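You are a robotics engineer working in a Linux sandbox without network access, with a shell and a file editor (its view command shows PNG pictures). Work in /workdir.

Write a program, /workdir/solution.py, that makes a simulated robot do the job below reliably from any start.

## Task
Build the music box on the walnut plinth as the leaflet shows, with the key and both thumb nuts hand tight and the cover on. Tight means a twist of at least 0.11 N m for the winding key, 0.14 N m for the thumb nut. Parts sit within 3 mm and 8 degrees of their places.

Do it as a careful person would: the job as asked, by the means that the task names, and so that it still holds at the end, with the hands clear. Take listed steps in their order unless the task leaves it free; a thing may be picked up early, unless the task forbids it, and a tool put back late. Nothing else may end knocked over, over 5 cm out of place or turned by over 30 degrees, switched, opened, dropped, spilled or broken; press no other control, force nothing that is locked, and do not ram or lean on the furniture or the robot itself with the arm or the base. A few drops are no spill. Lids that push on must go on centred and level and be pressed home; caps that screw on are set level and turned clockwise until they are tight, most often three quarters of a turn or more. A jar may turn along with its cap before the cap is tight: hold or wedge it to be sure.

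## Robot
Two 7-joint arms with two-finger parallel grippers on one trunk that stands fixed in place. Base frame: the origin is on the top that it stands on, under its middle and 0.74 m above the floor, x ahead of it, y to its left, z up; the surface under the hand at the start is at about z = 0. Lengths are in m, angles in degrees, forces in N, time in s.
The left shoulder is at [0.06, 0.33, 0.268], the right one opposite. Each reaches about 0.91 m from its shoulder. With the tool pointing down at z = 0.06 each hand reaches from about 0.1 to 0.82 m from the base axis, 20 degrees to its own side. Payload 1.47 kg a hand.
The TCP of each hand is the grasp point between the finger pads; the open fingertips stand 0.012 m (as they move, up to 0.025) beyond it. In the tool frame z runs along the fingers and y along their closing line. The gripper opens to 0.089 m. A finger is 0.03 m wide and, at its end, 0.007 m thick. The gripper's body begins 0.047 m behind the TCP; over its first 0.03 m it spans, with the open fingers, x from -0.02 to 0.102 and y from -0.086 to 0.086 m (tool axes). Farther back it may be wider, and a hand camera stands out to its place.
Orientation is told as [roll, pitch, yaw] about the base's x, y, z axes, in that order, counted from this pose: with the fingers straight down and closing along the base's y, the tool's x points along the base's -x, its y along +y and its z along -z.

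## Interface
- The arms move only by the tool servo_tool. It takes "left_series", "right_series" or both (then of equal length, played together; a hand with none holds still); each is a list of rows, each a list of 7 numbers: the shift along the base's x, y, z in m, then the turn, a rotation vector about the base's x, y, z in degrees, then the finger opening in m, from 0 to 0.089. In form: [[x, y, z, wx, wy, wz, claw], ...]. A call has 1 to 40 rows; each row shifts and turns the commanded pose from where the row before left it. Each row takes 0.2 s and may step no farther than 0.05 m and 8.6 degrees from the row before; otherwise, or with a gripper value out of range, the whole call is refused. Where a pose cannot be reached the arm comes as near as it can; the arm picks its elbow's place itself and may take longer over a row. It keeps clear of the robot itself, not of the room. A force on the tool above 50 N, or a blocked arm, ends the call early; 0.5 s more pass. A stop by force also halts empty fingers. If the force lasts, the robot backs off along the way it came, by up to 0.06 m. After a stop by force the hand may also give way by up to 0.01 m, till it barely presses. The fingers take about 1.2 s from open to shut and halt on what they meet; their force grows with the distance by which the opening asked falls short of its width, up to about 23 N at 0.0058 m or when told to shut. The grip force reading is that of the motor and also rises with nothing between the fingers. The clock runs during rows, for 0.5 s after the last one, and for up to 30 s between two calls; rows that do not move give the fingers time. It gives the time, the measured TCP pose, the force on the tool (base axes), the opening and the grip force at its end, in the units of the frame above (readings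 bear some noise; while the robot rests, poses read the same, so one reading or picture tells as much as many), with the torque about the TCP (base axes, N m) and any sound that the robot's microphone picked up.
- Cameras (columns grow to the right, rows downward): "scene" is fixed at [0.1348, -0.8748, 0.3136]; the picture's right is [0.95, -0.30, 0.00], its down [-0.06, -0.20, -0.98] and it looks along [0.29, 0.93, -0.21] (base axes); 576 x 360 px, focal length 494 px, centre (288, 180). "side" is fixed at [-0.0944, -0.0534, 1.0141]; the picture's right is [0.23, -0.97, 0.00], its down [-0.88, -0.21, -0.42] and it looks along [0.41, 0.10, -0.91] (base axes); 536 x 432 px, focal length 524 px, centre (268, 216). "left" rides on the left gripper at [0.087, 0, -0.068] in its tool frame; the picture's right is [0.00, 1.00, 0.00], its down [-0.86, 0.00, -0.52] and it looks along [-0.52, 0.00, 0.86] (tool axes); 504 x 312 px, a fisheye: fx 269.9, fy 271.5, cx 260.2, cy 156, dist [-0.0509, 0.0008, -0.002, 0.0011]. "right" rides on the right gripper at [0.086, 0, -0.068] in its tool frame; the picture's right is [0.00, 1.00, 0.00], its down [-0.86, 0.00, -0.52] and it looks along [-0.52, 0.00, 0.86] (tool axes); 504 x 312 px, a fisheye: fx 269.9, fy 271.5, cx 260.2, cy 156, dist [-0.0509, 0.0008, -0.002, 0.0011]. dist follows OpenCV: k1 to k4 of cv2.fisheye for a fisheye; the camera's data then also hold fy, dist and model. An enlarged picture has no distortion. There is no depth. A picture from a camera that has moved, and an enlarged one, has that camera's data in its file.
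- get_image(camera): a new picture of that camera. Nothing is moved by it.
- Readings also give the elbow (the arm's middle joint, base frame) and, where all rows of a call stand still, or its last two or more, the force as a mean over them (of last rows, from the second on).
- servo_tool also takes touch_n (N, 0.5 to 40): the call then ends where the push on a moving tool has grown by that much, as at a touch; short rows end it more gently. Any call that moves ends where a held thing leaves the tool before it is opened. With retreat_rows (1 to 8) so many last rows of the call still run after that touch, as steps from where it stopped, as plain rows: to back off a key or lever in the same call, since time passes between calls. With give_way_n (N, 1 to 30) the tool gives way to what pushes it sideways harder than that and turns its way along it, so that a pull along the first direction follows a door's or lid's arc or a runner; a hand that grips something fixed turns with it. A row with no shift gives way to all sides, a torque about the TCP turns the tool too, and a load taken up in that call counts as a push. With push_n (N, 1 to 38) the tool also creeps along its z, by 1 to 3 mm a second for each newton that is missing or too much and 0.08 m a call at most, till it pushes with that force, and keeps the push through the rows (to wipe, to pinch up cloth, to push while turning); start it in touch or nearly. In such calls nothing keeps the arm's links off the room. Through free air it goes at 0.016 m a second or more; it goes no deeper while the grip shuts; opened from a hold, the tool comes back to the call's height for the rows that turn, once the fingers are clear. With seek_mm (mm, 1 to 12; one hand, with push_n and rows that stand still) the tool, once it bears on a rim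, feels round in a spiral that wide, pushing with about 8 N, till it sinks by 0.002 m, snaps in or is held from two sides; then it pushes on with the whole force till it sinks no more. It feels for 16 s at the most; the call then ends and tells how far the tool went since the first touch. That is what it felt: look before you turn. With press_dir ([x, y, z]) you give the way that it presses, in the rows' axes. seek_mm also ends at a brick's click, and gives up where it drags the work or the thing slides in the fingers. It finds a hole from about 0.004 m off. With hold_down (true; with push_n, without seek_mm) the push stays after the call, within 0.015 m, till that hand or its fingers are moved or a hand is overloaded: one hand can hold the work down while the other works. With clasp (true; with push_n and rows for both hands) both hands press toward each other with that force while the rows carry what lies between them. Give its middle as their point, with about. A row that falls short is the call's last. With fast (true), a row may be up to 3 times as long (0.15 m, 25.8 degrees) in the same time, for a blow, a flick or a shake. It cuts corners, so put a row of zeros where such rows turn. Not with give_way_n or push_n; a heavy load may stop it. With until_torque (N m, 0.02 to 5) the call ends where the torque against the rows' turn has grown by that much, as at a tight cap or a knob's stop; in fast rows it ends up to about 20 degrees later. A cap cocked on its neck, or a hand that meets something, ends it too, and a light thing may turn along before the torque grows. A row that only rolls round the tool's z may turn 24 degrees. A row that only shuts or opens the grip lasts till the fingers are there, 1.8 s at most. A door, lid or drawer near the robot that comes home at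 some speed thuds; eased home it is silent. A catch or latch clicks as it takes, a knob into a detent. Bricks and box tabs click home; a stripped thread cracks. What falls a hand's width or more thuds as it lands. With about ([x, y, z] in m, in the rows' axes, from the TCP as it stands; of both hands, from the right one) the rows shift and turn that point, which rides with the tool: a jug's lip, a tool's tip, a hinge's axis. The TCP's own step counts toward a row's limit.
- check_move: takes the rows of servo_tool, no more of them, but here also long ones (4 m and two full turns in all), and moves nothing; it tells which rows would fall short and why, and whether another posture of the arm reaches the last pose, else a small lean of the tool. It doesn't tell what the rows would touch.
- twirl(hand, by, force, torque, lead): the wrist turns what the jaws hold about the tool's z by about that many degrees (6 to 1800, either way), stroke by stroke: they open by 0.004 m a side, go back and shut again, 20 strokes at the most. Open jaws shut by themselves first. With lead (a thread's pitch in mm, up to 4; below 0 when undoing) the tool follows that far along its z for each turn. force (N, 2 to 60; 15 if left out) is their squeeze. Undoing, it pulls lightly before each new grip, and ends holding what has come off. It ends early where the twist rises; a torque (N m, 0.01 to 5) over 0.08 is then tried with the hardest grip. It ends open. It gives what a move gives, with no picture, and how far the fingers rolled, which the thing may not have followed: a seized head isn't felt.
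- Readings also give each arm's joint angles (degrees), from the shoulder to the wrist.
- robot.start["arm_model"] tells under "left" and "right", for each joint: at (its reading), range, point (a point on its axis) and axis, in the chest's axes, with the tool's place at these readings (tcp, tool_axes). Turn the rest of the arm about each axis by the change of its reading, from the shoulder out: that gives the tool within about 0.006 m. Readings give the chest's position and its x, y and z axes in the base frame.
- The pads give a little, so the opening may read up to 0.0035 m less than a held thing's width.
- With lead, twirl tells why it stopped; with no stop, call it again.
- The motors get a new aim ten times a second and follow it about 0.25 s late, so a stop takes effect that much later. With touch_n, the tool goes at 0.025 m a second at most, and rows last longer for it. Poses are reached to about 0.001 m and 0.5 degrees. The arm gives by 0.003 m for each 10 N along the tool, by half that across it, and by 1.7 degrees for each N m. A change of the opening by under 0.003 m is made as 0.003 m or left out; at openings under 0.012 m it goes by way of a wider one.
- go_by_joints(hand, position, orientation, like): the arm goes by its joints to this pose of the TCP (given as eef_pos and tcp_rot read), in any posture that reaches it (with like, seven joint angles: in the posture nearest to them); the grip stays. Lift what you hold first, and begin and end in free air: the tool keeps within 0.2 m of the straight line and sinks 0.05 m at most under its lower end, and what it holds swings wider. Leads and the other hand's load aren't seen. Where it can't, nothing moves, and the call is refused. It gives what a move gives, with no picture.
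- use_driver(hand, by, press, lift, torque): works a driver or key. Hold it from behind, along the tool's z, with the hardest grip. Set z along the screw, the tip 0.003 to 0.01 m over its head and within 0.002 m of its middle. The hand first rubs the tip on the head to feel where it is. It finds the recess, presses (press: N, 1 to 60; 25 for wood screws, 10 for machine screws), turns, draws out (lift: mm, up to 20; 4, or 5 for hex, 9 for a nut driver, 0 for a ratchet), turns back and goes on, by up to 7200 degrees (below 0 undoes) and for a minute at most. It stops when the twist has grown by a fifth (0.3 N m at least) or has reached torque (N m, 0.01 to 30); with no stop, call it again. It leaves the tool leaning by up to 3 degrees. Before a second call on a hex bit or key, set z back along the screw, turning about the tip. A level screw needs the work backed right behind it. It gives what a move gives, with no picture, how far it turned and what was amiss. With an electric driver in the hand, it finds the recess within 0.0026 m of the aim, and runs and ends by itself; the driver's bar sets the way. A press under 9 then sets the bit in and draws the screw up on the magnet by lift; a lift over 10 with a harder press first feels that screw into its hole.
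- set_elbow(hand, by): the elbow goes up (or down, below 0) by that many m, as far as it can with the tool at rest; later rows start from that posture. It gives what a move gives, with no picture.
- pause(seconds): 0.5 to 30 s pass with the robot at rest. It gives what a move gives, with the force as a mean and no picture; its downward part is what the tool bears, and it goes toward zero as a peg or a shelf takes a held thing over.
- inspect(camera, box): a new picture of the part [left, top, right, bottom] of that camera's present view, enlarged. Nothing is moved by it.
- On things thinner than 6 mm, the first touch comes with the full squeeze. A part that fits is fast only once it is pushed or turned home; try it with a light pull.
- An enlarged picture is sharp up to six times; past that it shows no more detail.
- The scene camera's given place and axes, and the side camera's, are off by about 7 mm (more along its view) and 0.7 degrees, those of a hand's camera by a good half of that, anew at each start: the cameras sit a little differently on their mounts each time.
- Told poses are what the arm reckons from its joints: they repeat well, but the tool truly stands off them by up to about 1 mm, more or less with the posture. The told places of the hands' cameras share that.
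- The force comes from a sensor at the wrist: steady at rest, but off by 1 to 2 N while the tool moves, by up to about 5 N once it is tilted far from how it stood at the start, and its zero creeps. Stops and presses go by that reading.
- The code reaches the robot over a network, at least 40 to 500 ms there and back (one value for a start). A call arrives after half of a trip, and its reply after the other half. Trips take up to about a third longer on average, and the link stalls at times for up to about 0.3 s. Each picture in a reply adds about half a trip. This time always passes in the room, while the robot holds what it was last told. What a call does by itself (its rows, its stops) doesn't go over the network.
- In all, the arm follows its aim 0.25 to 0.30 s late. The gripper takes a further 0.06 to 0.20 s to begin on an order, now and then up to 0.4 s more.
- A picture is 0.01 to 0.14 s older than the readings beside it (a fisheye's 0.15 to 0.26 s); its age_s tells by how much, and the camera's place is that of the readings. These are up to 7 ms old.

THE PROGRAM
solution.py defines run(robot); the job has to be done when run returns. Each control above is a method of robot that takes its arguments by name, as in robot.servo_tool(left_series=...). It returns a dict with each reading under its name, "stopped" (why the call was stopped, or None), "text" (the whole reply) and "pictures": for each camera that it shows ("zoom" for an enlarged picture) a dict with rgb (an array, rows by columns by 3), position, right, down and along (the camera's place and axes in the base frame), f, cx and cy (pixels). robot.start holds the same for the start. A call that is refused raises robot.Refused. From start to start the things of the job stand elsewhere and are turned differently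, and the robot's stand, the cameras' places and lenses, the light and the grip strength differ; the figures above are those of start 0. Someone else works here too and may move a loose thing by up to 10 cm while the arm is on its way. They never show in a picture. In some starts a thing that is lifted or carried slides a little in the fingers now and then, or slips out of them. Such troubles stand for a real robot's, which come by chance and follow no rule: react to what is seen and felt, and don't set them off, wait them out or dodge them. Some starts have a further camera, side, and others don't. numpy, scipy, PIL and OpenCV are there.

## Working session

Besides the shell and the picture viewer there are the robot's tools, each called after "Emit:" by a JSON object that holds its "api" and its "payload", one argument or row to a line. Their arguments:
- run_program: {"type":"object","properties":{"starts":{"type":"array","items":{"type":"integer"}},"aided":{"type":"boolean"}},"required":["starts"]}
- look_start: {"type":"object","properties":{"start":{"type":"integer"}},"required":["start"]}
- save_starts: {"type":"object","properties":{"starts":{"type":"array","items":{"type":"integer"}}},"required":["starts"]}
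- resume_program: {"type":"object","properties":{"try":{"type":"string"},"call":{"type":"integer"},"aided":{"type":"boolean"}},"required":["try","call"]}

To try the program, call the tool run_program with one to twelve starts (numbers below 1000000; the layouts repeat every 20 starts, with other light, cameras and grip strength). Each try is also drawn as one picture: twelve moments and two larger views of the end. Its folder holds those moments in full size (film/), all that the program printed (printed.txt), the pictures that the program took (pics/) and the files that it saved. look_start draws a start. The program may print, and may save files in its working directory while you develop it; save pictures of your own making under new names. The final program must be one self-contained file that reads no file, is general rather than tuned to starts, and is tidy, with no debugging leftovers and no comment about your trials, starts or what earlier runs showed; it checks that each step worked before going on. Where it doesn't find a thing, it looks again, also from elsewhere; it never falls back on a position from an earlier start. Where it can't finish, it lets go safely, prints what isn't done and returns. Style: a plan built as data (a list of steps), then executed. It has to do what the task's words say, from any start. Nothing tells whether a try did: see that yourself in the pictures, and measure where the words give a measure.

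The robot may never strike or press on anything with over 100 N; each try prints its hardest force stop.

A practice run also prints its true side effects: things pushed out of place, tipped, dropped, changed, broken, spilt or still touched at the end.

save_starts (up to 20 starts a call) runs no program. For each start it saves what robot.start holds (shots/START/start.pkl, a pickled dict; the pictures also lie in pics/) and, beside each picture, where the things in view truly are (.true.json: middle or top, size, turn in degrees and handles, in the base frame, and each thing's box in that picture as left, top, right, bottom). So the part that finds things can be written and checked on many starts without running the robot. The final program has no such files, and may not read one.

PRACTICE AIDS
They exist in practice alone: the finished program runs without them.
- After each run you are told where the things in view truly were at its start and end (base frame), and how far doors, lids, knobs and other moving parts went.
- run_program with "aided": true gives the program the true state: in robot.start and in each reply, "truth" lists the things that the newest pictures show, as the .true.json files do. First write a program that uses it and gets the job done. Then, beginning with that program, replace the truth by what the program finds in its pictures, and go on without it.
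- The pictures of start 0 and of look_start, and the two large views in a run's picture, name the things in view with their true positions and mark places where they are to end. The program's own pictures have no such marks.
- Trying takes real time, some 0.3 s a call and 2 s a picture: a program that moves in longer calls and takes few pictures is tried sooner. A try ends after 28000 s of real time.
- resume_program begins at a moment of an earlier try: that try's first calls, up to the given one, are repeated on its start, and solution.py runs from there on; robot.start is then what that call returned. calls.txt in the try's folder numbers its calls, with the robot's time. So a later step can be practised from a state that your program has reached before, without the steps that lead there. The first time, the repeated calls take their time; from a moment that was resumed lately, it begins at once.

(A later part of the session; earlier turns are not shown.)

```bash
cd /workdir && ls && ls src dev && wc -l src/*.py dev/*.py && cat build.sh && cat src/a_base.py src/b_shape.py
```

```text
build.sh
dev
montage.py
pics
runs
shots
solution.py
src
start0
dev:
b1.py
b10.py
b2.py
b3.py
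b4.py
b5.py
b6.py
b7.py
b8.py
b9.py
c1.py
c2.py
c3.py
c4.py
c5.py
c6.py
c7.py
c8.py
cal.pkl
cal2.pkl
dbg.py
e1.py
e2.py
e3.py
e4.py
e5.py
e6.py
e7.py
models0.py
offline.py
r1.py
r2.py
r3.py
r4.py
see.sh
sv.py
tools.py
xj.py
xlib.py

src:
a_base.py
b_shape.py
c_parts.py
d_fit.py
f_arm.py
g_hand.py
h_look.py
i_work.py
    72 src/a_base.py
   141 src/b_shape.py
   170 src/c_parts.py
   157 src/d_fit.py
    99 src/f_arm.py
   203 src/g_hand.py
    90 src/h_look.py
   258 src/i_work.py
     8 dev/b1.py
    22 dev/b10.py
    14 dev/b2.py
    11 dev/b3.py
    20 dev/b4.py
    14 dev/b5.py
    12 dev/b6.py
    23 dev/b7.py
    25 dev/b8.py
     9 dev/b9.py
     7 dev/c1.py
    11 dev/c2.py
     9 dev/c3.py
    10 dev/c4.py
     5 dev/c5.py
    24 dev/c6.py
    25 dev/c7.py
    13 dev/c8.py
    50 dev/dbg.py
    28 dev/e1.py
    32 dev/e2.py
     7 dev/e3.py
    23 dev/e4.py
    34 dev/e5.py
     9 dev/e6.py
    13 dev/e7.py
    62 dev/models0.py
    10 dev/offline.py
    16 dev/r1.py
    25 dev/r2.py
    24 dev/r3.py
    19 dev/r4.py
    33 dev/sv.py
    78 dev/tools.py
    45 dev/xj.py
    99 dev/xlib.py
  2059 total
#!/bin/sh
cd /workdir; cat src/*.py "$@" > solution.py; python3 -c "import ast;ast.parse(open('solution.py').read())"
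import functools
import itertools
from dataclasses import dataclass

import cv2
import numpy as np
from scipy import ndimage
from scipy.spatial.transform import Rotation

MM = 0.001
X, Y, Z = np.eye(3)


class Trouble(Exception):
    """A step did not work out."""


class NoWay(Trouble):
    """An arm cannot get where it should; it has not touched anything."""


# ---------------------------------------------------------------------------
# Poses: 4 x 4 matrices, lengths in m, angles in degrees
# ---------------------------------------------------------------------------

def pose(rotation=None, position=(0, 0, 0)):
    T = np.eye(4)
    if rotation is not None:
        T[:3, :3] = rotation
    T[:3, 3] = position
    return T


def shift(v):
    return pose(None, v)


def turn(rotvec, about=(0, 0, 0)):
    R = Rotation.from_rotvec(np.asarray(rotvec, float), degrees=True).as_matrix()
    return pose(R, about - R @ about)


def inverse(T):
    return pose(T[:3, :3].T, -T[:3, :3].T @ T[:3, 3])


def apply(T, points):
    return np.asarray(points) @ T[:3, :3].T + T[:3, 3]


def unit(v):
    return v / np.maximum(np.linalg.norm(v, axis=-1, keepdims=True), 1e-12)


def turn_between(A, B):
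    """Rotation vector, in the base's axes, that takes the axes of A to those of B."""
    return Rotation.from_matrix(B[:3, :3] @ A[:3, :3].T).as_rotvec(degrees=True)


def angle(u, v):
    return float(np.degrees(np.arccos(np.clip(unit(u) @ unit(v), -1, 1))))


def align(u, v, about=(0, 0, 0)):
    """The smallest turn that takes direction u to direction v."""
    axis = np.cross(u, v)
    if np.linalg.norm(axis) < 1e-9:
        axis = np.cross(u, (0.6, 0.8, 0.1))
    return turn(unit(axis) * angle(u, v), about)


DOWN = pose(np.diag([-1.0, 1.0, -1.0]))


# ---------------------------------------------------------------------------
# Shapes: unions of convex solids, given in mm
# ---------------------------------------------------------------------------

class Solid:
    """A convex solid lofted through rings of corners. Round ones show no edges along their side."""

    def __init__(self, rings, stuff, round_sides=False):
        self.rings, self.stuff, self.round_sides = np.array(rings, float) * MM, stuff, round_sides
        rings, after = self.rings, np.roll(self.rings, -1, 1)
        middle = rings.mean((0, 1))
        sides = unit(np.cross(after[1:] - rings[:-1], rings[1:] - after[:-1]))
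        sides *= np.sign(((rings[1:] + rings[:-1] - 2 * middle) * sides).sum(-1, keepdims=True))
        cap = unit(np.cross(rings[0], after[0]).sum(0))
        cap *= np.sign(cap @ (rings[-1].mean(0) - middle))
        ends = np.broadcast_to(cap, (1,) + sides.shape[1:])
        self.faces = np.concatenate([-ends, sides, ends])
        self.normals = np.vstack([-cap, cap, sides.reshape(-1, 3)])
        self.offsets = (self.normals * np.vstack([rings[0, 0], rings[-1, 0], rings[1:].reshape(-1, 3)])).sum(1)

    def edges(self):
        """Start, end, the normals of the two faces that meet there, and whether it is a crease."""
        rings, sides = self.rings, self.faces[1:-1]
        hoops = (rings, np.roll(rings, -1, 1), self.faces[:-1], self.faces[1:])
        seams = (rings[:-1], rings[1:], np.roll(sides, 1, 1), sides)
        a, b, n1, n2 = (np.vstack([h.reshape(-1, 3), s.reshape(-1, 3)]) for h, s in zip(hoops, seams))
        crease = (n1 * n2).sum(1) < 0.85
        crease[rings.size // 3:] &= not self.round_sides
        return a, b, n1, n2, crease


def circle(radius, z, at=(0, 0), corners=32):
    a = np.linspace(0, 2 * np.pi, corners, endpoint=False)
    return np.column_stack([at[0] + radius * np.cos(a), at[1] + radius * np.sin(a), np.full(corners, z)])


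def lathe(profile, stuff, at=(0, 0), axes=(0, 1, 2)):
    """A turned solid from (radius, height) pairs; axes puts its own x, y, z in another order."""
    return Solid([circle(r, z, at)[:, axes] for r, z in profile], stuff, True)


def prism(outline, span, stuff, axes=(0, 1, 2), round_sides=False):
    return Solid([np.array([(u, v, w) for u, v in outline])[:, axes] for w in span], stuff, round_sides)


def block(xs, ys, zs, stuff):
    return prism([(xs[0], ys[0]), (xs[1], ys[0]), (xs[1], ys[1]), (xs[0], ys[1])], zs, stuff)


def oblong(x, y, radius, z):
    """A ring of corners round a rectangle of these half sizes, with rounded corners."""
    return [(sx * (x - radius) + radius * np.cos(a), sy * (y - radius) + radius * np.sin(a), z)
            for k, (sx, sy) in enumerate(((1, 1), (-1, 1), (-1, -1), (1, -1)))
            for a in np.radians(90 * k + np.array([0, 30, 60, 90]))]


def pillow(x, y, zs, radius, stuff):
    """A block with all its edges rounded."""
    a = np.radians([5, 35, 62, 90])
    steps = list(zip(radius * (1 - np.sin(a)), radius * (1 - np.cos(a))))
    levels = [(inset, zs[0] + rise) for inset, rise in steps] + [(inset, zs[1] - rise) for inset, rise in steps[::-1]]
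    return Solid([oblong(x - inset, y - inset, radius - inset, z) for inset, z in levels], stuff, True)


def hole(radius, z, at=(0, 0), facing=1):
    """The rim of a hole in a face that looks up (1) or down (-1)."""
    return circle(radius, z, at, 24) * MM, facing * Z


class Hull:
    """The faces of several convex solids."""

    def __init__(self, solids):
        self.normals = np.vstack([s.normals for s in solids])
        self.offsets = np.concatenate([s.offsets for s in solids])
        self.firsts = np.cumsum([0] + [len(s.offsets) for s in solids[:-1]])

    def distance(self, points):
        """About how far the points are from the solids; below 0 inside them."""
        return np.maximum.reduceat(points @ self.normals.T - self.offsets, self.firsts, axis=1).min(1)

    def hides(self, points, eye, grown=-0.2 * MM):
        """Whether a solid lies between each point and the eye."""
        near = (points @ self.normals.T - (self.offsets + grown)).astype(np.float32)
        far = (eye @ self.normals.T - (self.offsets + grown)).astype(np.float32)
        with np.errstate(divide='ignore', invalid='ignore'):
            t = near / (near - far)
        enter = np.maximum.reduceat(np.where(near > 0, np.where(far > 0, 2, t), 0), self.firsts, axis=1)
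        leave = np.minimum.reduceat(np.where(far > 0, t, 1), self.firsts, axis=1)
        return (enter < leave).any(1)


class Shape:
    """Solids and rims, with points strewn along their edges."""

    def __init__(self, solids, rims=(), spacing=1.0):
        self.solids, self.rims = solids, rims
        self.hull, self.opaque = Hull(solids), Hull([s for s in solids if s.stuff != 'clear'])
        self.corners = np.vstack([s.rings.reshape(-1, 3) for s in solids])
        self.middle = (self.corners.min(0) + self.corners.max(0)) / 2
        self.radius = np.linalg.norm(self.corners - self.middle, axis=1).max()
        a, b, n1, n2, crease = self.edges()
        length = np.linalg.norm(b - a, axis=1)
        counts = np.maximum(1, np.round(length / (spacing * MM))).astype(int)
        self.edge_of = k = np.repeat(np.arange(len(a)), counts)
        self.share = np.concatenate([(np.arange(n) + 0.5) / n for n in counts])
        self.points = a[k] + (b - a)[k] * self.share[:, None]
        self.tangents, self.n1, self.n2, self.crease = unit(b - a)[k], n1[k], n2[k], crease[k]
        self.weights = np.minimum(1, (length / counts)[k] / (spacing * MM))
        behind, before, beside = (self.hull.distance(self.points + 0.1 * MM * d) < 0
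                                  for d in (self.n1 - self.n2, self.n2 - self.n1, self.n1 + self.n2))
        self.seam = (behind | before) & ~beside & ((self.n1 * self.n2).sum(1) < 0.3)
        frame = np.vstack([self.corners, self.points])
        self.frame = frame[np.unique(np.round(frame / (2 * MM)), axis=0, return_index=True)[1]]

    def edges(self):
        parts = [s.edges() for s in self.solids]
        for rim, normals in self.rims:
            normals = np.broadcast_to(normals, rim.shape)
            parts.append((rim, np.roll(rim, -1, 0), normals, normals, np.ones(len(rim), bool)))
        return (np.concatenate(c) for c in zip(*parts))

    def visible(self, eye):
        """Indices of the edge points that an eye at this place sees as creases or as the outline."""
        rays = eye - self.points
        a, b = (rays * self.n1).sum(1) > 0, (rays * self.n2).sum(1) > 0
        seen = np.flatnonzero(np.where(self.crease, a | b, a != b) & ~self.seam)
        return seen[~self.opaque.hides(self.points[seen], eye)]


def gap(a, A, b, B, far=0.03):
    """The room between two shapes at these poses, up to far; below 0 where they cut into each other."""
    room = far
    for one, other, T in ((a, b, inverse(B) @ A), (b, a, inverse(A) @ B)):
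        points = apply(T, one.frame)
        points = points[((points > other.corners.min(0) - room) & (points < other.corners.max(0) + room)).all(1)]
        if len(points):
            room = min(room, other.hull.distance(points).min())
    return room
```

```bash
cd /workdir && cat src/c_parts.py src/d_fit.py
```

```text
# ---------------------------------------------------------------------------
# The parts of the music box and what stands round them (mm)
# ---------------------------------------------------------------------------

STUDS = ((-14, -21), (36, -21))
ARBOR = (-54, 8)
ALONG_X, ALONG_Y = (2, 0, 1), (0, 2, 1)


def peg(radius, zs, at):
    return lathe([(radius, zs[0]), (radius, zs[1] - 1), (radius - 1, zs[1])], 'steel', at)


def fork(x, y, foot, slot, stuff):
    prongs = [[(y + s * u, slot + v) for u, v in ((3, 0), (8, 0), (8, 10), (5.6, 10), (3, 6))] for s in (1, -1)]
    return [block((x - 2, x + 2), (y - 8, y + 8), (foot, slot), stuff)] + [
        prism(prong, (x - 2, x + 2), stuff, ALONG_X) for prong in prongs]


def rectangle(x, y, z):
    return [(x, y, z), (-x, y, z), (-x, -y, z), (x, -y, z)]


def plinth_shape():
    platform = Solid([rectangle(81, 41, 18), rectangle(81, 41, 22), rectangle(79, 39, 24)], 'walnut')
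    return Shape([pillow(95, 55, (3, 18), 3, 'walnut'), platform] + [peg(3, (24, 60), at) for at in STUDS], spacing=1.5)


def bedplate_shape():
    solids = [block((-75, 75), (-29, 29), (0, 6), 'brass'), block((-23.9, 45.9), (-27.9, -14.1), (6, 10.8), 'brass'),
              peg(3, (6, 30), ARBOR), peg(2, (6, 14), (66, 1)), peg(2, (6, 14), (66, 15))]
    solids += fork(-30, 12, 6, 19, 'brass') + fork(52, 12, 6, 19, 'brass')
    return Shape(solids, [hole(3.4, 10.8, at) for at in STUDS] + [hole(3.4, 0, at, -1) for at in STUDS], 1.2)


def barrel_shape():
    return Shape([lathe([(17, 0), (17, 3)], 'brass'), lathe([(16.55, 3), (16.55, 16)], 'steel')],
                 [hole(4.15, 16), hole(4.15, 0, facing=-1)], 0.7)


def key_shape():
    wing = np.array([(0, 10.05), (5.3, 10.05), (15, 12.7), (16.6, 14.6), (16.6, 19.6), (15.6, 21.7), (13.2, 22.7), (0, 19.6)])
    return Shape([lathe([(6, 0), (6, 10)], 'brass')] + [
        prism(wing * (s, 1), (-2.4, 2.4), 'brass', ALONG_Y, True) for s in (1, -1)], [hole(3.9, 0, facing=-1)], 0.5)


def cylinder_shape():
    pieces = [([(10.8, -32), (10.8, 34.6)], 'brass'), ([(12.3, -35), (12.3, -32)], 'steel'),
              ([(4, -38), (4, 38)], 'brass'), ([(2, -44), (2.5, -43.5), (2.5, 43.5), (2, 44)], 'steel')]
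    return Shape([lathe(profile, stuff, axes=ALONG_X) for profile, stuff in pieces], spacing=0.8)


def governor_shape():
    return Shape([block((-6.9, 6.9), (-12.9, 12.9), zs, 'blue') for zs in ((0, 9.85), (10.15, 19.6))] + [
        lathe([(1.5, 19.6), (1.5, 34)], 'steel'), block((-1, 1), (-10.9, 10.9), (24, 32.6), 'brass')], spacing=0.7)


def comb_shape():
    return Shape([block((-34.82, 34.82), (-6.8, 6.8), (0, 10), 'steel'), block((-29.9, 32.9), (6.8, 20.7), (8.5, 10), 'steel')],
                 [hole(3.55, z, (x, 0), facing) for x in (-25, 25) for z, facing in ((10, 1), (0, -1))])


def nut_shape():
    return Shape([lathe([(6.5, 0), (6.5, 8)], 'brass'), lathe([(11.05, 8), (11.05, 18)], 'brass')],
                 [hole(3.25, 18), hole(3.5, 0, facing=-1)], 0.5)


def cover_shape():
    shell = Solid([oblong(85, 45, 4, 0), oblong(85, 45, 4, 59), oblong(84.2, 44.2, 3.5, 61), oblong(82, 42, 2, 62)], 'clear', True)
    knob = [lathe([(4.8, 62), (4.8, 67)], 'brass'), lathe([(8.9, 67), (8.9, 75), (7, 77)], 'brass')]
    inner_rim = np.array(rectangle(82.5, 42.5, 0)) * MM, np.array([-Y, X, Y, -X])
    return Shape([shell] + knob, [inner_rim])


def movement_board_shape():
    rails = [block((x - 4, x + 4), (23, 73), (8, 17), 'board') for x in (-54.5, 54.5)]
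    return Shape([block((-100, 100), (-95, 95), (0, 8), 'board'), lathe([(11, 8), (11, 12)], 'board', (66, -48))] + rails,
                 [hole(7, 12, (66, -48))], 2)


def cover_board_shape():
    solids = [block((-110, 110), (-115, 115), (0, 8), 'board'), block((26, 90), (-35, -21), (8, 16), 'board')]
    return Shape(solids + fork(-86, -22, 8, 21, 'board') + fork(-4, -22, 8, 21, 'board'), spacing=2)


def leaflet_shape():
    return Shape([prism([(-96, 0), (96, 0), (90, 265)], (-210, 210), 'paper', ALONG_X)], spacing=6)


def turns(axis, count):
    return [turn(axis * 360 * k / count) for k in range(count)]


def lying(rotvec, height):
    return shift(Z * height * MM) @ turn(rotvec)


@dataclass(frozen=True)
class Grip:
    """The fingers close along 'across' on the point 'at', their tips reaching 'depth' past it (mm)."""
    at: tuple
    across: tuple
    width: float
    depth: float


@dataclass(eq=False)
class Kind:
    """A shape, how it is gripped, the turns that leave it the same, and the ways it can lie on a flat."""
    shape: Shape
    grips: tuple = ()
    axis: np.ndarray = None
    folds: int = 1
    rests: tuple = (np.eye(4),)

    @property
    def twins(self):
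        return turns(Z if self.axis is None else self.axis, self.folds)


ROUND = 24
PLINTH = Kind(plinth_shape())
BEDPLATE = Kind(bedplate_shape(), (Grip((2, 0, 3), (0, 1, 0), 58, 2.3),))
BARREL = Kind(barrel_shape(), (Grip((0, 0, 10), (0, 1, 0), 33, 6),), Z, ROUND)
KEY = Kind(key_shape(), (Grip((0, 0, 17), (0, 1, 0), 5, 5), Grip((0, 0, 15), (1, 0, 0), 34, 4), Grip((0, 0, 5), (1, 0, 0), 12, 5)),
           Z, 2, (lying(X * 105, 8.4), np.eye(4)))
CYLINDER = Kind(cylinder_shape(), (Grip((0, 0, 0), (0, 1, 0), 22, 8),), X, ROUND, (lying(X * 0, 11),))
GOVERNOR = Kind(governor_shape(), (Grip((0, 0, 13), (0, 1, 0), 26, 7),), Z, 2, (np.eye(4), lying(Y * 90, 7)))
COMB = Kind(comb_shape(), (Grip((0, 0, 5.5), (1, 0, 0), 70, 4.5),))
NUT = Kind(nut_shape(), (Grip((0, 0, 14), (0, 1, 0), 22, 6),), Z, ROUND)
COVER = Kind(cover_shape(), tuple(Grip((0, 0, 72), across, 18, 7.5) for across in ((0, 1, 0), (1, 0, 0))), Z, 2)
MOVEMENT_BOARD = Kind(movement_board_shape())
COVER_BOARD = Kind(cover_board_shape())
LEAFLET = Kind(leaflet_shape())


def fingertip(opening):
    """How far the fingertips stand beyond the TCP at this opening (both in mm)."""
    return np.interp(opening, (0, 14, 22, 33, 45, 58, 70, 89), (24.4, 25, 25, 24.6, 23.7, 21.4, 18.9, 12))


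@functools.lru_cache(None)
def gripper_shape(opening):
    """The gripper in the tool frame at an opening in whole mm. Its camera does not hide things from itself."""
    pad, tip = opening / 2, fingertip(opening)
    out, back = (np.interp(opening, (0, 20, 58, 89), v) for v in ((50, 58, 74, 86), (-46, -48, -56, -66)))
    solids = [Solid([rectangle(20, 48, -47), rectangle(37, 50, -140), rectangle(40, 40, -190)], 'robot'),
              block((-56, -30), (-18, 18), (-115, -75), 'robot'),
              prism([(96, -62), (109, -85), (85, -101), (35, -130), (35, -118), (71, -76)], (-14, 14), 'clear', ALONG_Y)]
    for s in (1, -1):
        link = [(pad, tip - 40), (pad + 17, tip - 42), (out, back), (out, back - 12), (45, -92), (0.75 * pad, -50)]
        solids += [block((-15.3, 15.3), (s * pad, s * (pad + 7)), (tip - 40, tip), 'robot'),
                   block((-14, 14), (s * (pad + 7), s * (pad + 13)), (tip - 42, tip - 15), 'robot'),
                   prism(cv2.convexHull(np.float32(link))[:, 0] * (s, 1), (-16, 16), 'robot', ALONG_X)]
    return Shape(solids, spacing=2.5)


def open_fingers_shape():
    """The outline of the wide open fingers in the tool frame: pads, plates and ribs."""
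    layers = ((14.4, -25.6, 10.9, 44.4, 47.5), (15, -28.6, 12.35, 47.5, 52.1), (7, -28.6, -1.9, 52.1, 59.1))
    shape = Shape([prism([(x, z + (back + tip) / 2) for x, z, _ in oblong(half, (tip - back) / 2, 2, 0)],
                         (s * inner, s * outer), 'robot', ALONG_Y) for half, back, tip, inner, outer in layers for s in (1, -1)],
                  spacing=0.7)
    shape.crease[:] = False
    return shape


OPEN_FINGERS = open_fingers_shape()


# ---------------------------------------------------------------------------
# Pictures, and fitting shapes to their edges
# ---------------------------------------------------------------------------

class View:
    """An undistorted picture, the camera's pose, and the things (shape, pose) that block its sight."""

    def __init__(self, picture, camera, blockers=()):
        self.rgb, self.f = picture['rgb'], picture['f']
        self.centre = np.array([picture['cx'], picture['cy']]) - 0.5
        self.size = np.array(self.rgb.shape[1::-1])
        self.camera, self.blockers = camera, list(blockers)
        r, g, b = cv2.split(np.log(self.rgb.astype(np.float32) + 12))
        self.tones = cv2.merge([0.3 * r + 0.55 * g + 0.15 * b, 1.6 * (r - g), 1.1 * (g - b)])
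        self.blurred = {}

    @property
    def eye(self):
        return self.camera[:3, 3]

    def project(self, points):
        c = (points - self.eye) @ self.camera[:3, :3]
        depth = np.maximum(c[..., 2], 1e-3)
        return self.centre + self.f * c[..., :2] / depth[..., None], depth

    def rays(self, uv):
        c = (np.asarray(uv, float) - self.centre) / self.f
        return np.concatenate([c, np.ones_like(c[..., :1])], -1) @ self.camera[:3, :3].T

    def on_level(self, uv, z):
        rays = self.rays(uv)
        return self.eye + rays * ((z - self.eye[2]) / np.minimum(rays[..., 2:], -1e-3))

    def inside(self, uv, margin=3):
        return ((uv > margin) & (uv < self.size - 1 - margin)).all(-1)

    def unblocked(self, points, others=()):
        free = np.ones(len(points), bool)
        for shape, T in itertools.chain(self.blockers, others):
            if free.any():
                back = inverse(T)
                free[free] = ~shape.opaque.hides(apply(back, points[free]), apply(back, self.eye), 0.3 * MM)
        return free

    def smooth(self, sigma):
        sigma = round(2 * sigma) / 2
        if sigma not in self.blurred:
            self.blurred[sigma] = cv2.GaussianBlur(self.tones, (0, 0), sigma)
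        return self.blurred[sigma]


def sample(image, uv):
    return cv2.remap(image, uv.astype(np.float32), None, cv2.INTER_LINEAR, borderMode=cv2.BORDER_REPLICATE)


class Edges:
    """The picture's edges found across each visible edge point of a shape, within reach (m) of it."""

    def __init__(self, view, shape, T, reach, others=(), most=500):
        index = shape.visible(apply(inverse(T), view.eye))
        index = index[view.inside(view.project(apply(T, shape.points[index]))[0])]
        index = index[::1 + len(index) // most]
        index = index[view.unblocked(apply(T, shape.points[index]), others)]
        points = apply(T, shape.points[index])
        uv, depth = view.project(points)
        along = view.project(points + 1e-4 * shape.tangents[index] @ T[:3, :3].T)[0] - uv
        foreshortened = np.linalg.norm(along, axis=1) * depth / (1e-4 * view.f)
        self.view, self.index, self.points, self.uv = view, index, points, uv
        self.weights = shape.weights[index] * np.minimum(1, foreshortened)
        along = unit(along)
        self.across = along[:, ::-1] * (1, -1)
        self.pixel = depth / view.f
        if not len(index):
            self.offsets = self.strength = np.zeros((0, 1))
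            self.gradient, self.step = np.zeros((0, 3)), 1
            return
        c = (uv - view.centre) / view.f
        self.gradient = np.column_stack([self.across, -(self.across * c).sum(1)]) @ view.camera[:3, :3].T
        self.step = step = max(1.0, reach / np.median(self.pixel) / 9)
        half = int(np.clip(reach / np.median(self.pixel) / step, 4, 9)) + 2
        ticks = np.arange(-half, half + 1) * step
        line = uv[:, None] + ticks[:, None] * self.across[:, None]
        image = view.smooth(max(1.0, 0.7 * step))
        left, mid, right = (sample(image, line + s * step * along[:, None]) for s in (-1.5, 0, 1.5))
        profile = (left + mid + right) / 3
        rise = np.linalg.norm(profile[:, 2:] - profile[:, :-2], axis=-1)
        aslant = np.linalg.norm(right - left, axis=-1)[:, 2:-2] / 1.5
        before, here, after = rise[:, :-2], rise[:, 1:-1], rise[:, 2:]
        peak = (here > before) & (here >= after) & view.inside(line[:, 2:-2], 1)
        nudge = 0.5 * (before - after) / np.minimum(before - 2 * here + after, -1e-9)
        self.offsets = (ticks[2:-2] + step * np.where(peak, nudge, 0)) * self.pixel[:, None]
        self.strength = peak * here ** 2 / (here ** 2 + 0.05 ** 2) * np.exp(-(aslant / (0.45 * here + 1e-6)) ** 2)

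    def jacobian(self, about):
        """How the points move across their edges with a shift and a turn (rad) about a point."""
        return np.hstack([self.gradient, np.cross(self.points - about, self.gradient)])

    def match(self, moved, sigma):
        """The likeliest offset of each edge, once the points have moved so far, and the trust in it."""
        sigma = np.maximum(sigma, 0.6 * self.pixel)[:, None]
        w = self.strength * np.exp(-0.5 * ((self.offsets - moved[:, None]) / sigma) ** 2)
        total = w.sum(1)
        return (w * self.offsets).sum(1) / (total + 1e-9), self.weights * total / (total + 0.25)

    def support(self, sigma):
        sigma = np.maximum(sigma, 0.8 * self.pixel)[:, None]
        return (self.strength * np.exp(-0.5 * (self.offsets / sigma) ** 2)).max(1)


def twist(step, about):
    return shift(step[:3]) @ turn(np.degrees(step[3:]), about)


def stiffness(shifts, turns, axes=np.eye(3)):
    """A prior on a pose from its spreads (mm, degrees) along and about the given axes."""
    spread = np.concatenate([np.broadcast_to(shifts, 3) * MM, np.radians(np.broadcast_to(turns, 3))])
    rotate = np.kron(np.eye(2), axes)
    return rotate @ np.diag(spread ** -2.0) @ rotate.T


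EDGE_NOISE = 0.8 * MM


def fit(shape, T, views, reaches=(3, 1.5, 0.7), prior=None, others=(), anchor=None):
    """Moves a shape from pose T onto the edges in the views, looking so many mm to each side in turn."""
    prior = stiffness(10, 15) if prior is None else prior
    anchor = T if anchor is None else anchor
    for reach in np.array(reaches) * MM:
        about = apply(T, shape.middle)
        found = [Edges(v, shape, T, reach, others) for v in views]
        jacobians = [e.jacobian(about) for e in found]
        drift = offset(anchor, T, shape.middle)
        step = np.zeros(6)
        for sigma in reach * np.array([0.6, 0.5, 0.4, 0.3, 0.25, 0.2, 0.2]):
            H, g = prior.copy(), -prior @ drift
            for e, J in zip(found, jacobians):
                target, trust = e.match(J @ step, sigma)
                trust = trust / EDGE_NOISE ** 2
                H += J.T @ (J * trust[:, None])
                g += J.T @ (target * trust)
            step = np.linalg.solve(H, g)
        T = twist(step, about) @ T
    return T


def edge_score(shape, T, views, sigma=0.3, others=()):
    """The share of the shape's visible edges that the views bear out."""
    found = [Edges(v, shape, T, 3 * sigma * MM, others) for v in views]
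    total = sum(e.weights.sum() for e in found)
    return sum(e.support(sigma * MM) @ e.weights for e in found) / (total + 5)


def offset(A, B, point):
    """The shift of a point of a thing, and the thing's turn (rad), from pose A to pose B."""
    return np.concatenate([apply(B, point) - apply(A, point), np.radians(turn_between(A, B))])
```

```bash
cd /workdir && cat src/f_arm.py src/g_hand.py src/h_look.py
```

```text
# ---------------------------------------------------------------------------
# Arm kinematics
# ---------------------------------------------------------------------------

# Rows of balls round the links of the upright left arm: link, from, to (from the shoulder), radius.
LINK_BALLS = [
    (0, (0, 0, -0.2), (0, 0, 0), 0.055),
    (1, (0, -0.08, 0), (0, -0.08, 0.12), 0.048),
    (1, (0, -0.03, 0.13), (0, 0, 0.19), 0.048),
    (2, (0.02, 0, 0.24), (0.0525, 0, 0.293), 0.052),
    (3, (0.0525, 0.085, 0.293), (-0.025, 0.085, 0.42), 0.046),
    (3, (-0.025, 0.03, 0.44), (-0.025, 0, 0.53), 0.046),
    (4, (-0.025, 0.05, 0.56), (-0.025, 0.06, 0.6355), 0.042),
    (5, (-0.025, 0, 0.6355), (-0.101, 0, 0.62), 0.046),
    (5, (-0.101, 0, 0.67), (-0.101, 0, 0.72), 0.044),
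]
# Balls round the gripper, in the tool frame: middle and radius.
GRIPPER_BALLS = [
    ((0, 0.02, -0.085), 0.042), ((0, -0.02, -0.085), 0.042), ((0, 0, -0.125), 0.048),
    ((-0.045, 0, -0.1), 0.03), ((0.087, 0, -0.072), 0.021), ((0.062, 0, -0.105), 0.018),
    ((0, 0.066, -0.055), 0.022), ((0, -0.066, -0.055), 0.022),
    ((0, 0.05, -0.01), 0.024), ((0, -0.05, -0.01), 0.024), ((0, 0, 0.005), 0.022),
]


class Chain:
    """One arm's joints as screw axes of its upright posture; works on many postures at once."""

    def __init__(self, model, chest, side):
        self.limits = np.array(model['range'], float)
        self.axes = unit(np.array(model['axis'], float)) @ chest[:3, :3].T
        self.points = apply(chest, model['point'])
        tool = chest @ pose(Rotation.from_matrix(np.array(model['tool_axes']).T).as_matrix(), model['tcp'])
        upright = self.links(-np.array([model['at']], float))[0]
        self.axes = np.einsum('kij,kj->ki', upright[:, :3, :3], self.axes)
        self.points = np.array([apply(T, p) for T, p in zip(upright, self.points)])
        self.tool = upright[6] @ tool
        self.shoulder = self.points[1]
        balls = [(link, self.shoulder + np.multiply(p, (1, side, 1)), r) for link, a, b, r in LINK_BALLS
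                 for p in np.linspace(a, b, 1 + int(np.ceil(np.linalg.norm(np.subtract(a, b)) / 0.05)))]
        balls += [(6, apply(self.tool, p), r) for p, r in GRIPPER_BALLS]
        self.ball_link, self.ball_middle, self.ball_radius = (np.array(c) for c in zip(*balls))

    def links(self, Q):
        steps = np.tile(np.eye(4), (len(Q), 7, 1, 1))
        turns = (np.radians(Q)[..., None] * self.axes).reshape(-1, 3)
        steps[..., :3, :3] = Rotation.from_rotvec(turns).as_matrix().reshape(-1, 7, 3, 3)
        steps[..., :3, 3] = self.points - np.einsum('nkij,kj->nki', steps[..., :3, :3], self.points)
        for k in range(1, 7):
            steps[:, k] = steps[:, k - 1] @ steps[:, k]
        return steps

    def tools(self, Q):
        return self.links(Q)[:, 6] @ self.tool

    def balls(self, Q):
        L = self.links(Q)[:, self.ball_link]
        return np.einsum('nbij,bj->nbi', L[..., :3, :3], self.ball_middle) + L[..., :3, 3]

    def solve(self, target, Q, swivel=None, rounds=40):
        """Postures near Q that reach the target; swivel is the rise of the elbow's axis."""
        Q = np.array(Q, float)
        for _ in range(rounds):
            L = self.links(Q)
            T = L[:, 6] @ self.tool
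            axes = np.einsum('nkij,kj->nki', L[..., :3, :3], self.axes)
            points = np.einsum('nkij,kj->nki', L[..., :3, :3], self.points) + L[..., :3, 3]
            J, error = np.zeros((len(Q), 7, 7)), np.zeros((len(Q), 7))
            J[..., :3] = np.cross(axes, T[:, None, :3, 3] - points)
            J[..., 3:6] = 0.3 * axes
            error[:, :3] = target[..., :3, 3] - T[:, :3, 3]
            error[:, 3:6] = 0.3 * Rotation.from_matrix(target[..., :3, :3] @ T[:, :3, :3].swapaxes(1, 2)).as_rotvec()
            miss = np.linalg.norm(error, axis=1)
            if swivel is not None:
                J[:, :3, 6] = 0.1 * np.cross(axes[:, :3], axes[:, 3:4])[..., 2]
                error[:, 6] = 0.1 * (swivel - axes[:, 3, 2])
            if np.abs(error).max() < 2e-5:
                break
            normal = J @ J.swapaxes(1, 2) + (2e-5 + 0.02 * miss ** 2)[:, None, None] * np.eye(7)
            step = np.degrees(np.linalg.solve(normal, J @ error[..., None])[..., 0])
            Q += step / np.maximum(1, np.abs(step).max(1, keepdims=True) / 30)
        Q[:, 6] = (Q[:, 6] + 180) % 360 - 180
        return Q, (miss < 5e-4) & (self.slack(Q).min(1) > 1)

    def slack(self, Q):
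        return np.minimum(Q - self.limits[:, 0], self.limits[:, 1] - Q)

    def postures(self, target):
        """A spread of postures, elbow in to elbow out, that reach the target."""
        wrist = target[:3, 3] - 0.2 * target[:3, 2] - self.shoulder
        heading = np.degrees(np.arctan2(wrist[1], wrist[0])) * self.axes[0, 2]
        swivel, swing, bend = (c.ravel() for c in np.meshgrid(np.linspace(-0.6, 0.6, 13), (-45, 0, 45), (-25, 25)))
        Q = np.array([(heading + s, b, -s, 130, 0, 50, 0) for s, b in zip(swing, bend)])
        roll = Rotation.from_matrix(target[:3, :3] @ self.tools(Q)[:, :3, :3].swapaxes(1, 2)).as_rotvec(degrees=True)
        Q[:, 6] = -roll[:, 2] * self.axes[6, 2]
        Q, good = self.solve(target, Q, swivel)
        return Q[good]


# ---------------------------------------------------------------------------
# The bench and the two hands
# ---------------------------------------------------------------------------

WIDE_OPEN = 0.089


class Thing:
    def __init__(self, name, kind):
        self.name, self.kind, self.shape = name, kind, kind.shape
        self.pose, self.mounted = None, False

    @property
    def middle(self):
        return apply(self.pose, self.shape.middle)


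class Bench:
    """The robot, its latest readings and what is known of the things on the table."""

    def __init__(self, robot, kinds):
        self.robot, self.readings = robot, robot.start
        self.things = {name: Thing(name, kind) for name, kind in kinds.items()}
        self.hands = [Hand(self, 'left', 1), Hand(self, 'right', -1)]
        left = self.hands[0]
        outermost = (left.chain.balls(left.joints[None])[0, :, 1] + left.chain.ball_radius).max()
        self.level, self.walls = 0.0, [-0.75, max(0.5, outermost + 0.015)]

    def call(self, control, **arguments):
        reply = getattr(self.robot, control)(**arguments)
        if 'left_eef_pos' in reply:
            self.readings = reply
        return reply

    def standing(self, *but):
        """Shape and pose of each thing whose place is known and that no hand holds."""
        but += tuple(hand.held for hand in self.hands)
        return [(t.shape, t.pose) for t in self.things.values() if t.pose is not None and t not in but]


class Hand:
    def __init__(self, bench, name, side):
        self.bench, self.name, self.side = bench, name, side
        start = bench.readings
        self.chain = Chain(start['arm_model'][name], pose(np.array(start['chest axes']).T, start['chest position']), side)
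        self.lens = lens = start['pictures'][name]
        axes = Rotation.from_matrix(np.column_stack([lens[k] for k in ('right', 'down', 'along')])).as_matrix()
        self.camera = inverse(self.pose) @ pose(axes, lens['position'])
        self.opening, self.held, self.hold = WIDE_OPEN, None, None

    def reading(self, what):
        return np.array(self.bench.readings[f'{self.name}_{what}'], float)

    @property
    def pose(self):
        axes = Rotation.from_euler('xyz', self.reading('tcp_rot'), degrees=True).as_matrix()
        return pose(axes @ DOWN[:3, :3], self.reading('eef_pos'))

    @property
    def joints(self):
        return self.reading('joint angles')

    @property
    def width(self):
        return float(self.reading('grip_width'))

    @property
    def shape(self):
        return gripper_shape(round(self.width / MM))

    @property
    def other(self):
        return next(hand for hand in self.bench.hands if hand is not self)

    # Moves by rows

    def play(self, rows, **options):
        """Plays rows of shift and turn; tells why they were stopped, if they were."""
        rows = [[*map(float, row), self.opening] for row in rows]
        for first in range(0, len(rows), 40):
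            reply = self.bench.call('servo_tool', **{f'{self.name}_series': rows[first:first + 40]}, **options)
            if reply['stopped']:
                return reply['stopped']
        return None

    def glide(self, target, pace=0.02, point=(0, 0, 0), **options):
        """Takes a point of the tool straight to its target, by at most pace (m) a row. The arm aims in whole mm."""
        swing = turn_between(self.pose, target)
        swing *= np.linalg.norm(swing) > 0.5
        turned = turn(swing, self.pose[:3, 3]) @ self.pose
        move = np.round((apply(target, point) - apply(turned, point)) / MM * 0.999) * MM
        count = int(np.ceil(max(np.linalg.norm(move) / pace, np.linalg.norm(swing) / 5)))
        rest = [np.zeros(6)] if np.linalg.norm(move) > 3 * MM else []
        return self.play([np.concatenate([move, swing]) / count] * count + rest, **options) if count else None

    def settle(self, target, point=(0, 0, 0)):
        """Corrects the pose as finely as the arm can."""
        for _ in range(2):
            if np.abs(offset(self.pose, target, point) / (MM, MM, MM, 0.012, 0.012, 0.012)).max() > 0.6:
                self.glide(target, point=point)

    def open_to(self, opening):
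        self.opening = float(np.clip(opening, 0, WIDE_OPEN))
        self.play([np.zeros(6)])

    def pause(self, seconds=0.5):
        self.bench.call('pause', seconds=seconds)

    # Moves by joints

    def room(self, Q, whole=True, alone=False):
        """For each posture, how far the arm stays from all else. The gripper counts only if whole, the other arm unless alone."""
        chain, bench = self.chain, self.bench
        balls, radius, link = chain.balls(Q), chain.ball_radius, chain.ball_link
        foot, foot_radius = balls[0, link == 0], radius[link == 0]
        balls, radius, link = balls[:, link > 0], radius[link > 0], link[link > 0]
        x, y, z = balls.transpose(2, 0, 1)
        others = self.other.chain.balls(self.other.joints[None])[0]
        waived = np.outer(link == 6, self.other.chain.ball_link == 6) * (not whole) + alone
        far = [bench.walls[1] - y, y - bench.walls[0], np.hypot(x + 0.2 * z - 0.01, y) - 0.055,
               (np.linalg.norm(balls[:, :, None] - others, axis=-1) - self.other.chain.ball_radius + waived).min(2),
               (np.linalg.norm(balls[:, :, None] - foot, axis=-1) - foot_radius).min(2) + (link < 5)]
        near = [z - bench.level] + [shape.hull.distance(apply(inverse(T), balls.reshape(-1, 3))).reshape(z.shape)
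                                    for shape, T in bench.standing()]
        room = (np.minimum(np.min(far, 0), np.min(near, 0) + (link == 6) * (not whole)) - radius).min(1)
        if self.held and whole:
            load = apply(self.hold, self.held.shape.frame[::1 + len(self.held.shape.frame) // 60])
            points = np.array([apply(T, load) for T in chain.tools(Q)])
            room = np.minimum(room, points[..., 2].min(1) - bench.level)
            for shape, T in bench.standing():
                room = np.minimum(room, shape.hull.distance(apply(inverse(T), points.reshape(-1, 3))).reshape(len(Q), -1).min(1))
        return room

    def postures(self, target, alone=False):
        """The postures that reach a pose and leave room, and their costs, the best first."""
        Q = self.chain.postures(target)
        if not len(Q):
            return Q, np.zeros(0)
        room, slack = self.room(Q, False, alone), self.chain.slack(Q)
        cost = (60 * np.maximum(0, 0.06 - room) + (np.maximum(0, 18 - slack) ** 2).sum(1) / 100
                + (np.abs(Q[:, 2]) + np.abs(Q[:, 4])) / 120 + np.maximum(0, 20 - np.abs(Q[:, 5])) / 10)
        order = [k for k in np.argsort(cost) if room[k] > 0.004 and slack[k].min() > 4]
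        return Q[order], cost[order]

    def raised(self, T, height):
        """This pose, lifted if need be until the gripper and its load are that high."""
        points = self.shape.corners
        if self.held:
            points = np.vstack([points, apply(self.hold, self.held.shape.corners)])
        return shift(Z * max(0, height - apply(T, points)[:, 2].min())) @ T

    def travel(self, target, least=0.0):
        """Rises, crosses over by the joints and arrives at or straight above the target, at least so far above."""
        postures = self.postures(target)[0][:8]
        for height in (0.045, 0.075, 0.1, 0.13, 0.18, 0.25):
            begin, end = self.raised(self.pose, height), self.raised(shift(Z * least) @ target, height)
            (first,), reached = self.chain.solve(begin, [self.joints])
            if not reached[0] or not len(postures):
                continue
            for last, good in zip(*self.chain.solve(end, postures)):
                room = self.room(np.linspace(first, last, 4 + int(np.abs(last - first).max() / 5)))
                if not good or room.min() < min(0.012, max(0.002, min(room[0], room[-1]) - 0.001)):
                    continue
                if np.linalg.norm(begin[:3, 3] - self.pose[:3, 3]) > MM:
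                    self.expect_free(self.glide(begin))
                if self.jump(end, last):
                    return
        raise NoWay(f'the {self.name} arm finds no free way')

    def jump(self, target, like):
        angles = Rotation.from_matrix(target[:3, :3] @ DOWN[:3, :3]).as_euler('xyz', degrees=True)
        try:
            reply = self.bench.call('go_by_joints', hand=self.name, position=target[:3, 3].tolist(),
                                    orientation=angles.tolist(), like=like.tolist())
        except self.bench.robot.Refused:
            return False
        self.expect_free(reply['stopped'])
        return True

    def expect_free(self, stopped):
        if stopped:
            raise Trouble(f'the {self.name} arm was stopped: {stopped}')

    def go(self, target):
        self.travel(target)
        if np.linalg.norm(target[:3, 3] - self.pose[:3, 3]) > 2 * MM:
            self.expect_free(self.glide(target))

    # Pictures

    def look(self, point, radius):
        """An enlarged picture of what lies within a radius of a point."""
        self.pause()
        lens, (rows, columns) = self.lens, self.lens['rgb'].shape[:2]
        sight = apply(inverse(self.pose @ self.camera), point)
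        angles = np.arctan2((np.hypot(*sight[:2]), radius * 2 ** 0.5), (sight[2], np.linalg.norm(sight)))
        reach, corner = lens['f'] * angles * (1 + lens['dist'][0] * angles ** 2)
        half = np.clip(corner / 2 ** 0.5, columns / 12, rows / 2)
        middle = np.clip((lens['cx'], lens['cy']) + reach * unit(sight[:2]), half, (columns - half, rows - half))
        reply = self.bench.call('inspect', camera=self.name, box=[*map(float, middle - half), *map(float, middle + half)])
        return View(reply['pictures']['zoom'], self.pose @ self.camera, [(hand.shape, hand.pose) for hand in self.bench.hands])


# ---------------------------------------------------------------------------
# Looking at things
# ---------------------------------------------------------------------------

SURE = 0.4


def view_from_elsewhere(hand, point, radius, earlier=(), leans=(0, 20, -15), distance=None):
    """Takes the hand's camera to a place unlike the earlier views' and looks at a point."""
    distance, options = distance or 0.16 + 0.7 * radius, []
    for yaw, lean in itertools.product(range(0, 360, 30), leans):
        T = turn(Z * yaw) @ turn(Y * lean) @ DOWN
        camera = T @ hand.camera
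        T = shift(point - distance * camera[:3, 2] - camera[:3, 3]) @ T
        alike = sum(max(0, 120 - np.linalg.norm(turn_between(camera, view.camera))) for view in earlier)
        sight = point + np.linspace(0.03, 0.15, 13)[:, None] * -camera[:3, 2]
        hidden = any(shape.hull.distance(apply(inverse(P), sight)).min() < 0 for shape, P in hand.bench.standing()
                     if np.linalg.norm(apply(P, shape.middle) - point) > 0.01)
        options.append((alike / 20 + 3 * hidden + (lean != leans[0]), T))
    for _, T in cheapest(options, lambda T: posture_cost(hand, T), 4):
        try:
            hand.travel(T)
            return hand.look(point, radius)
        except NoWay:
            continue
    raise NoWay(f'the {hand.name} camera cannot get a view')


def posture_cost(hand, T):
    Q, costs = hand.postures(T)
    return (costs + np.abs(Q - hand.joints).max(1) / 200).min() if len(Q) else np.inf


def cheapest(options, extra_cost, count=1, slack=0.0):
    """The best few of (cost, option), once a dear extra cost is added; it is only worked out where it can matter."""
    best = []
    for cost, option in sorted(options, key=lambda o: o[0]):
        if len(best) == count and cost + slack >= best[-1][0]:
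            break
        cost += extra_cost(option)
        if cost < np.inf:
            best = sorted(best + [(cost, option)], key=lambda o: o[0])[:count]
    return best


def calibrate(hand):
    """Finds how the camera truly sits on the hand from where it sees the open fingers."""
    view = hand.look(hand.pose[:3, 3], 0.08)
    view.blockers = []
    seen = fit(OPEN_FINGERS, hand.pose, [view], (10, 7, 5, 3, 2, 1, 0.7, 0.5), stiffness(6, 1))
    if edge_score(OPEN_FINGERS, seen, [view]) < SURE:
        return False
    hand.camera = inverse(seen) @ view.camera
    return True


def study(hand, thing):
    """Measures a thing's pose from two sides."""
    views = []
    for _ in range(2):
        views.append(view_from_elsewhere(hand, thing.middle, thing.shape.radius + 0.02, views))
    others = hand.bench.standing(thing)
    thing.pose = fit(thing.shape, thing.pose, views, (6, 4, 3, 2, 1.5, 1, 0.7), others=others)
    return edge_score(thing.shape, thing.pose, views, others=others) > SURE


def track(hand, thing, view, prior, reaches=(2, 1, 0.7)):
    """Corrects a thing's pose from one more view; what is mounted moves with the plinth."""
    bench = hand.bench
    others = bench.standing(thing) + ([(hand.held.shape, hand.pose @ hand.hold)] if hand.held else [])
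    T = fit(thing.shape, thing.pose, [view], reaches, prior, others)
    if edge_score(thing.shape, T, [view], others=others) < SURE:
        return False
    moved = T @ inverse(thing.pose)
    for t in bench.things.values():
        if t is thing or t.mounted and thing.mounted:
            t.pose = moved @ t.pose
    return True


def check_hold(hand, view):
    """Measures how the held thing sits in the fingers."""
    thing, tool = hand.held, hand.pose
    T = fit(thing.shape, tool @ hand.hold, [view], (3, 2, 1, 0.7), stiffness((1, 0.3, 1.5), (1.5, 5, 1.5), tool[:3, :3]))
    if edge_score(thing.shape, T, [view]) < SURE:
        return False
    hand.hold = inverse(tool) @ T
    return True
```

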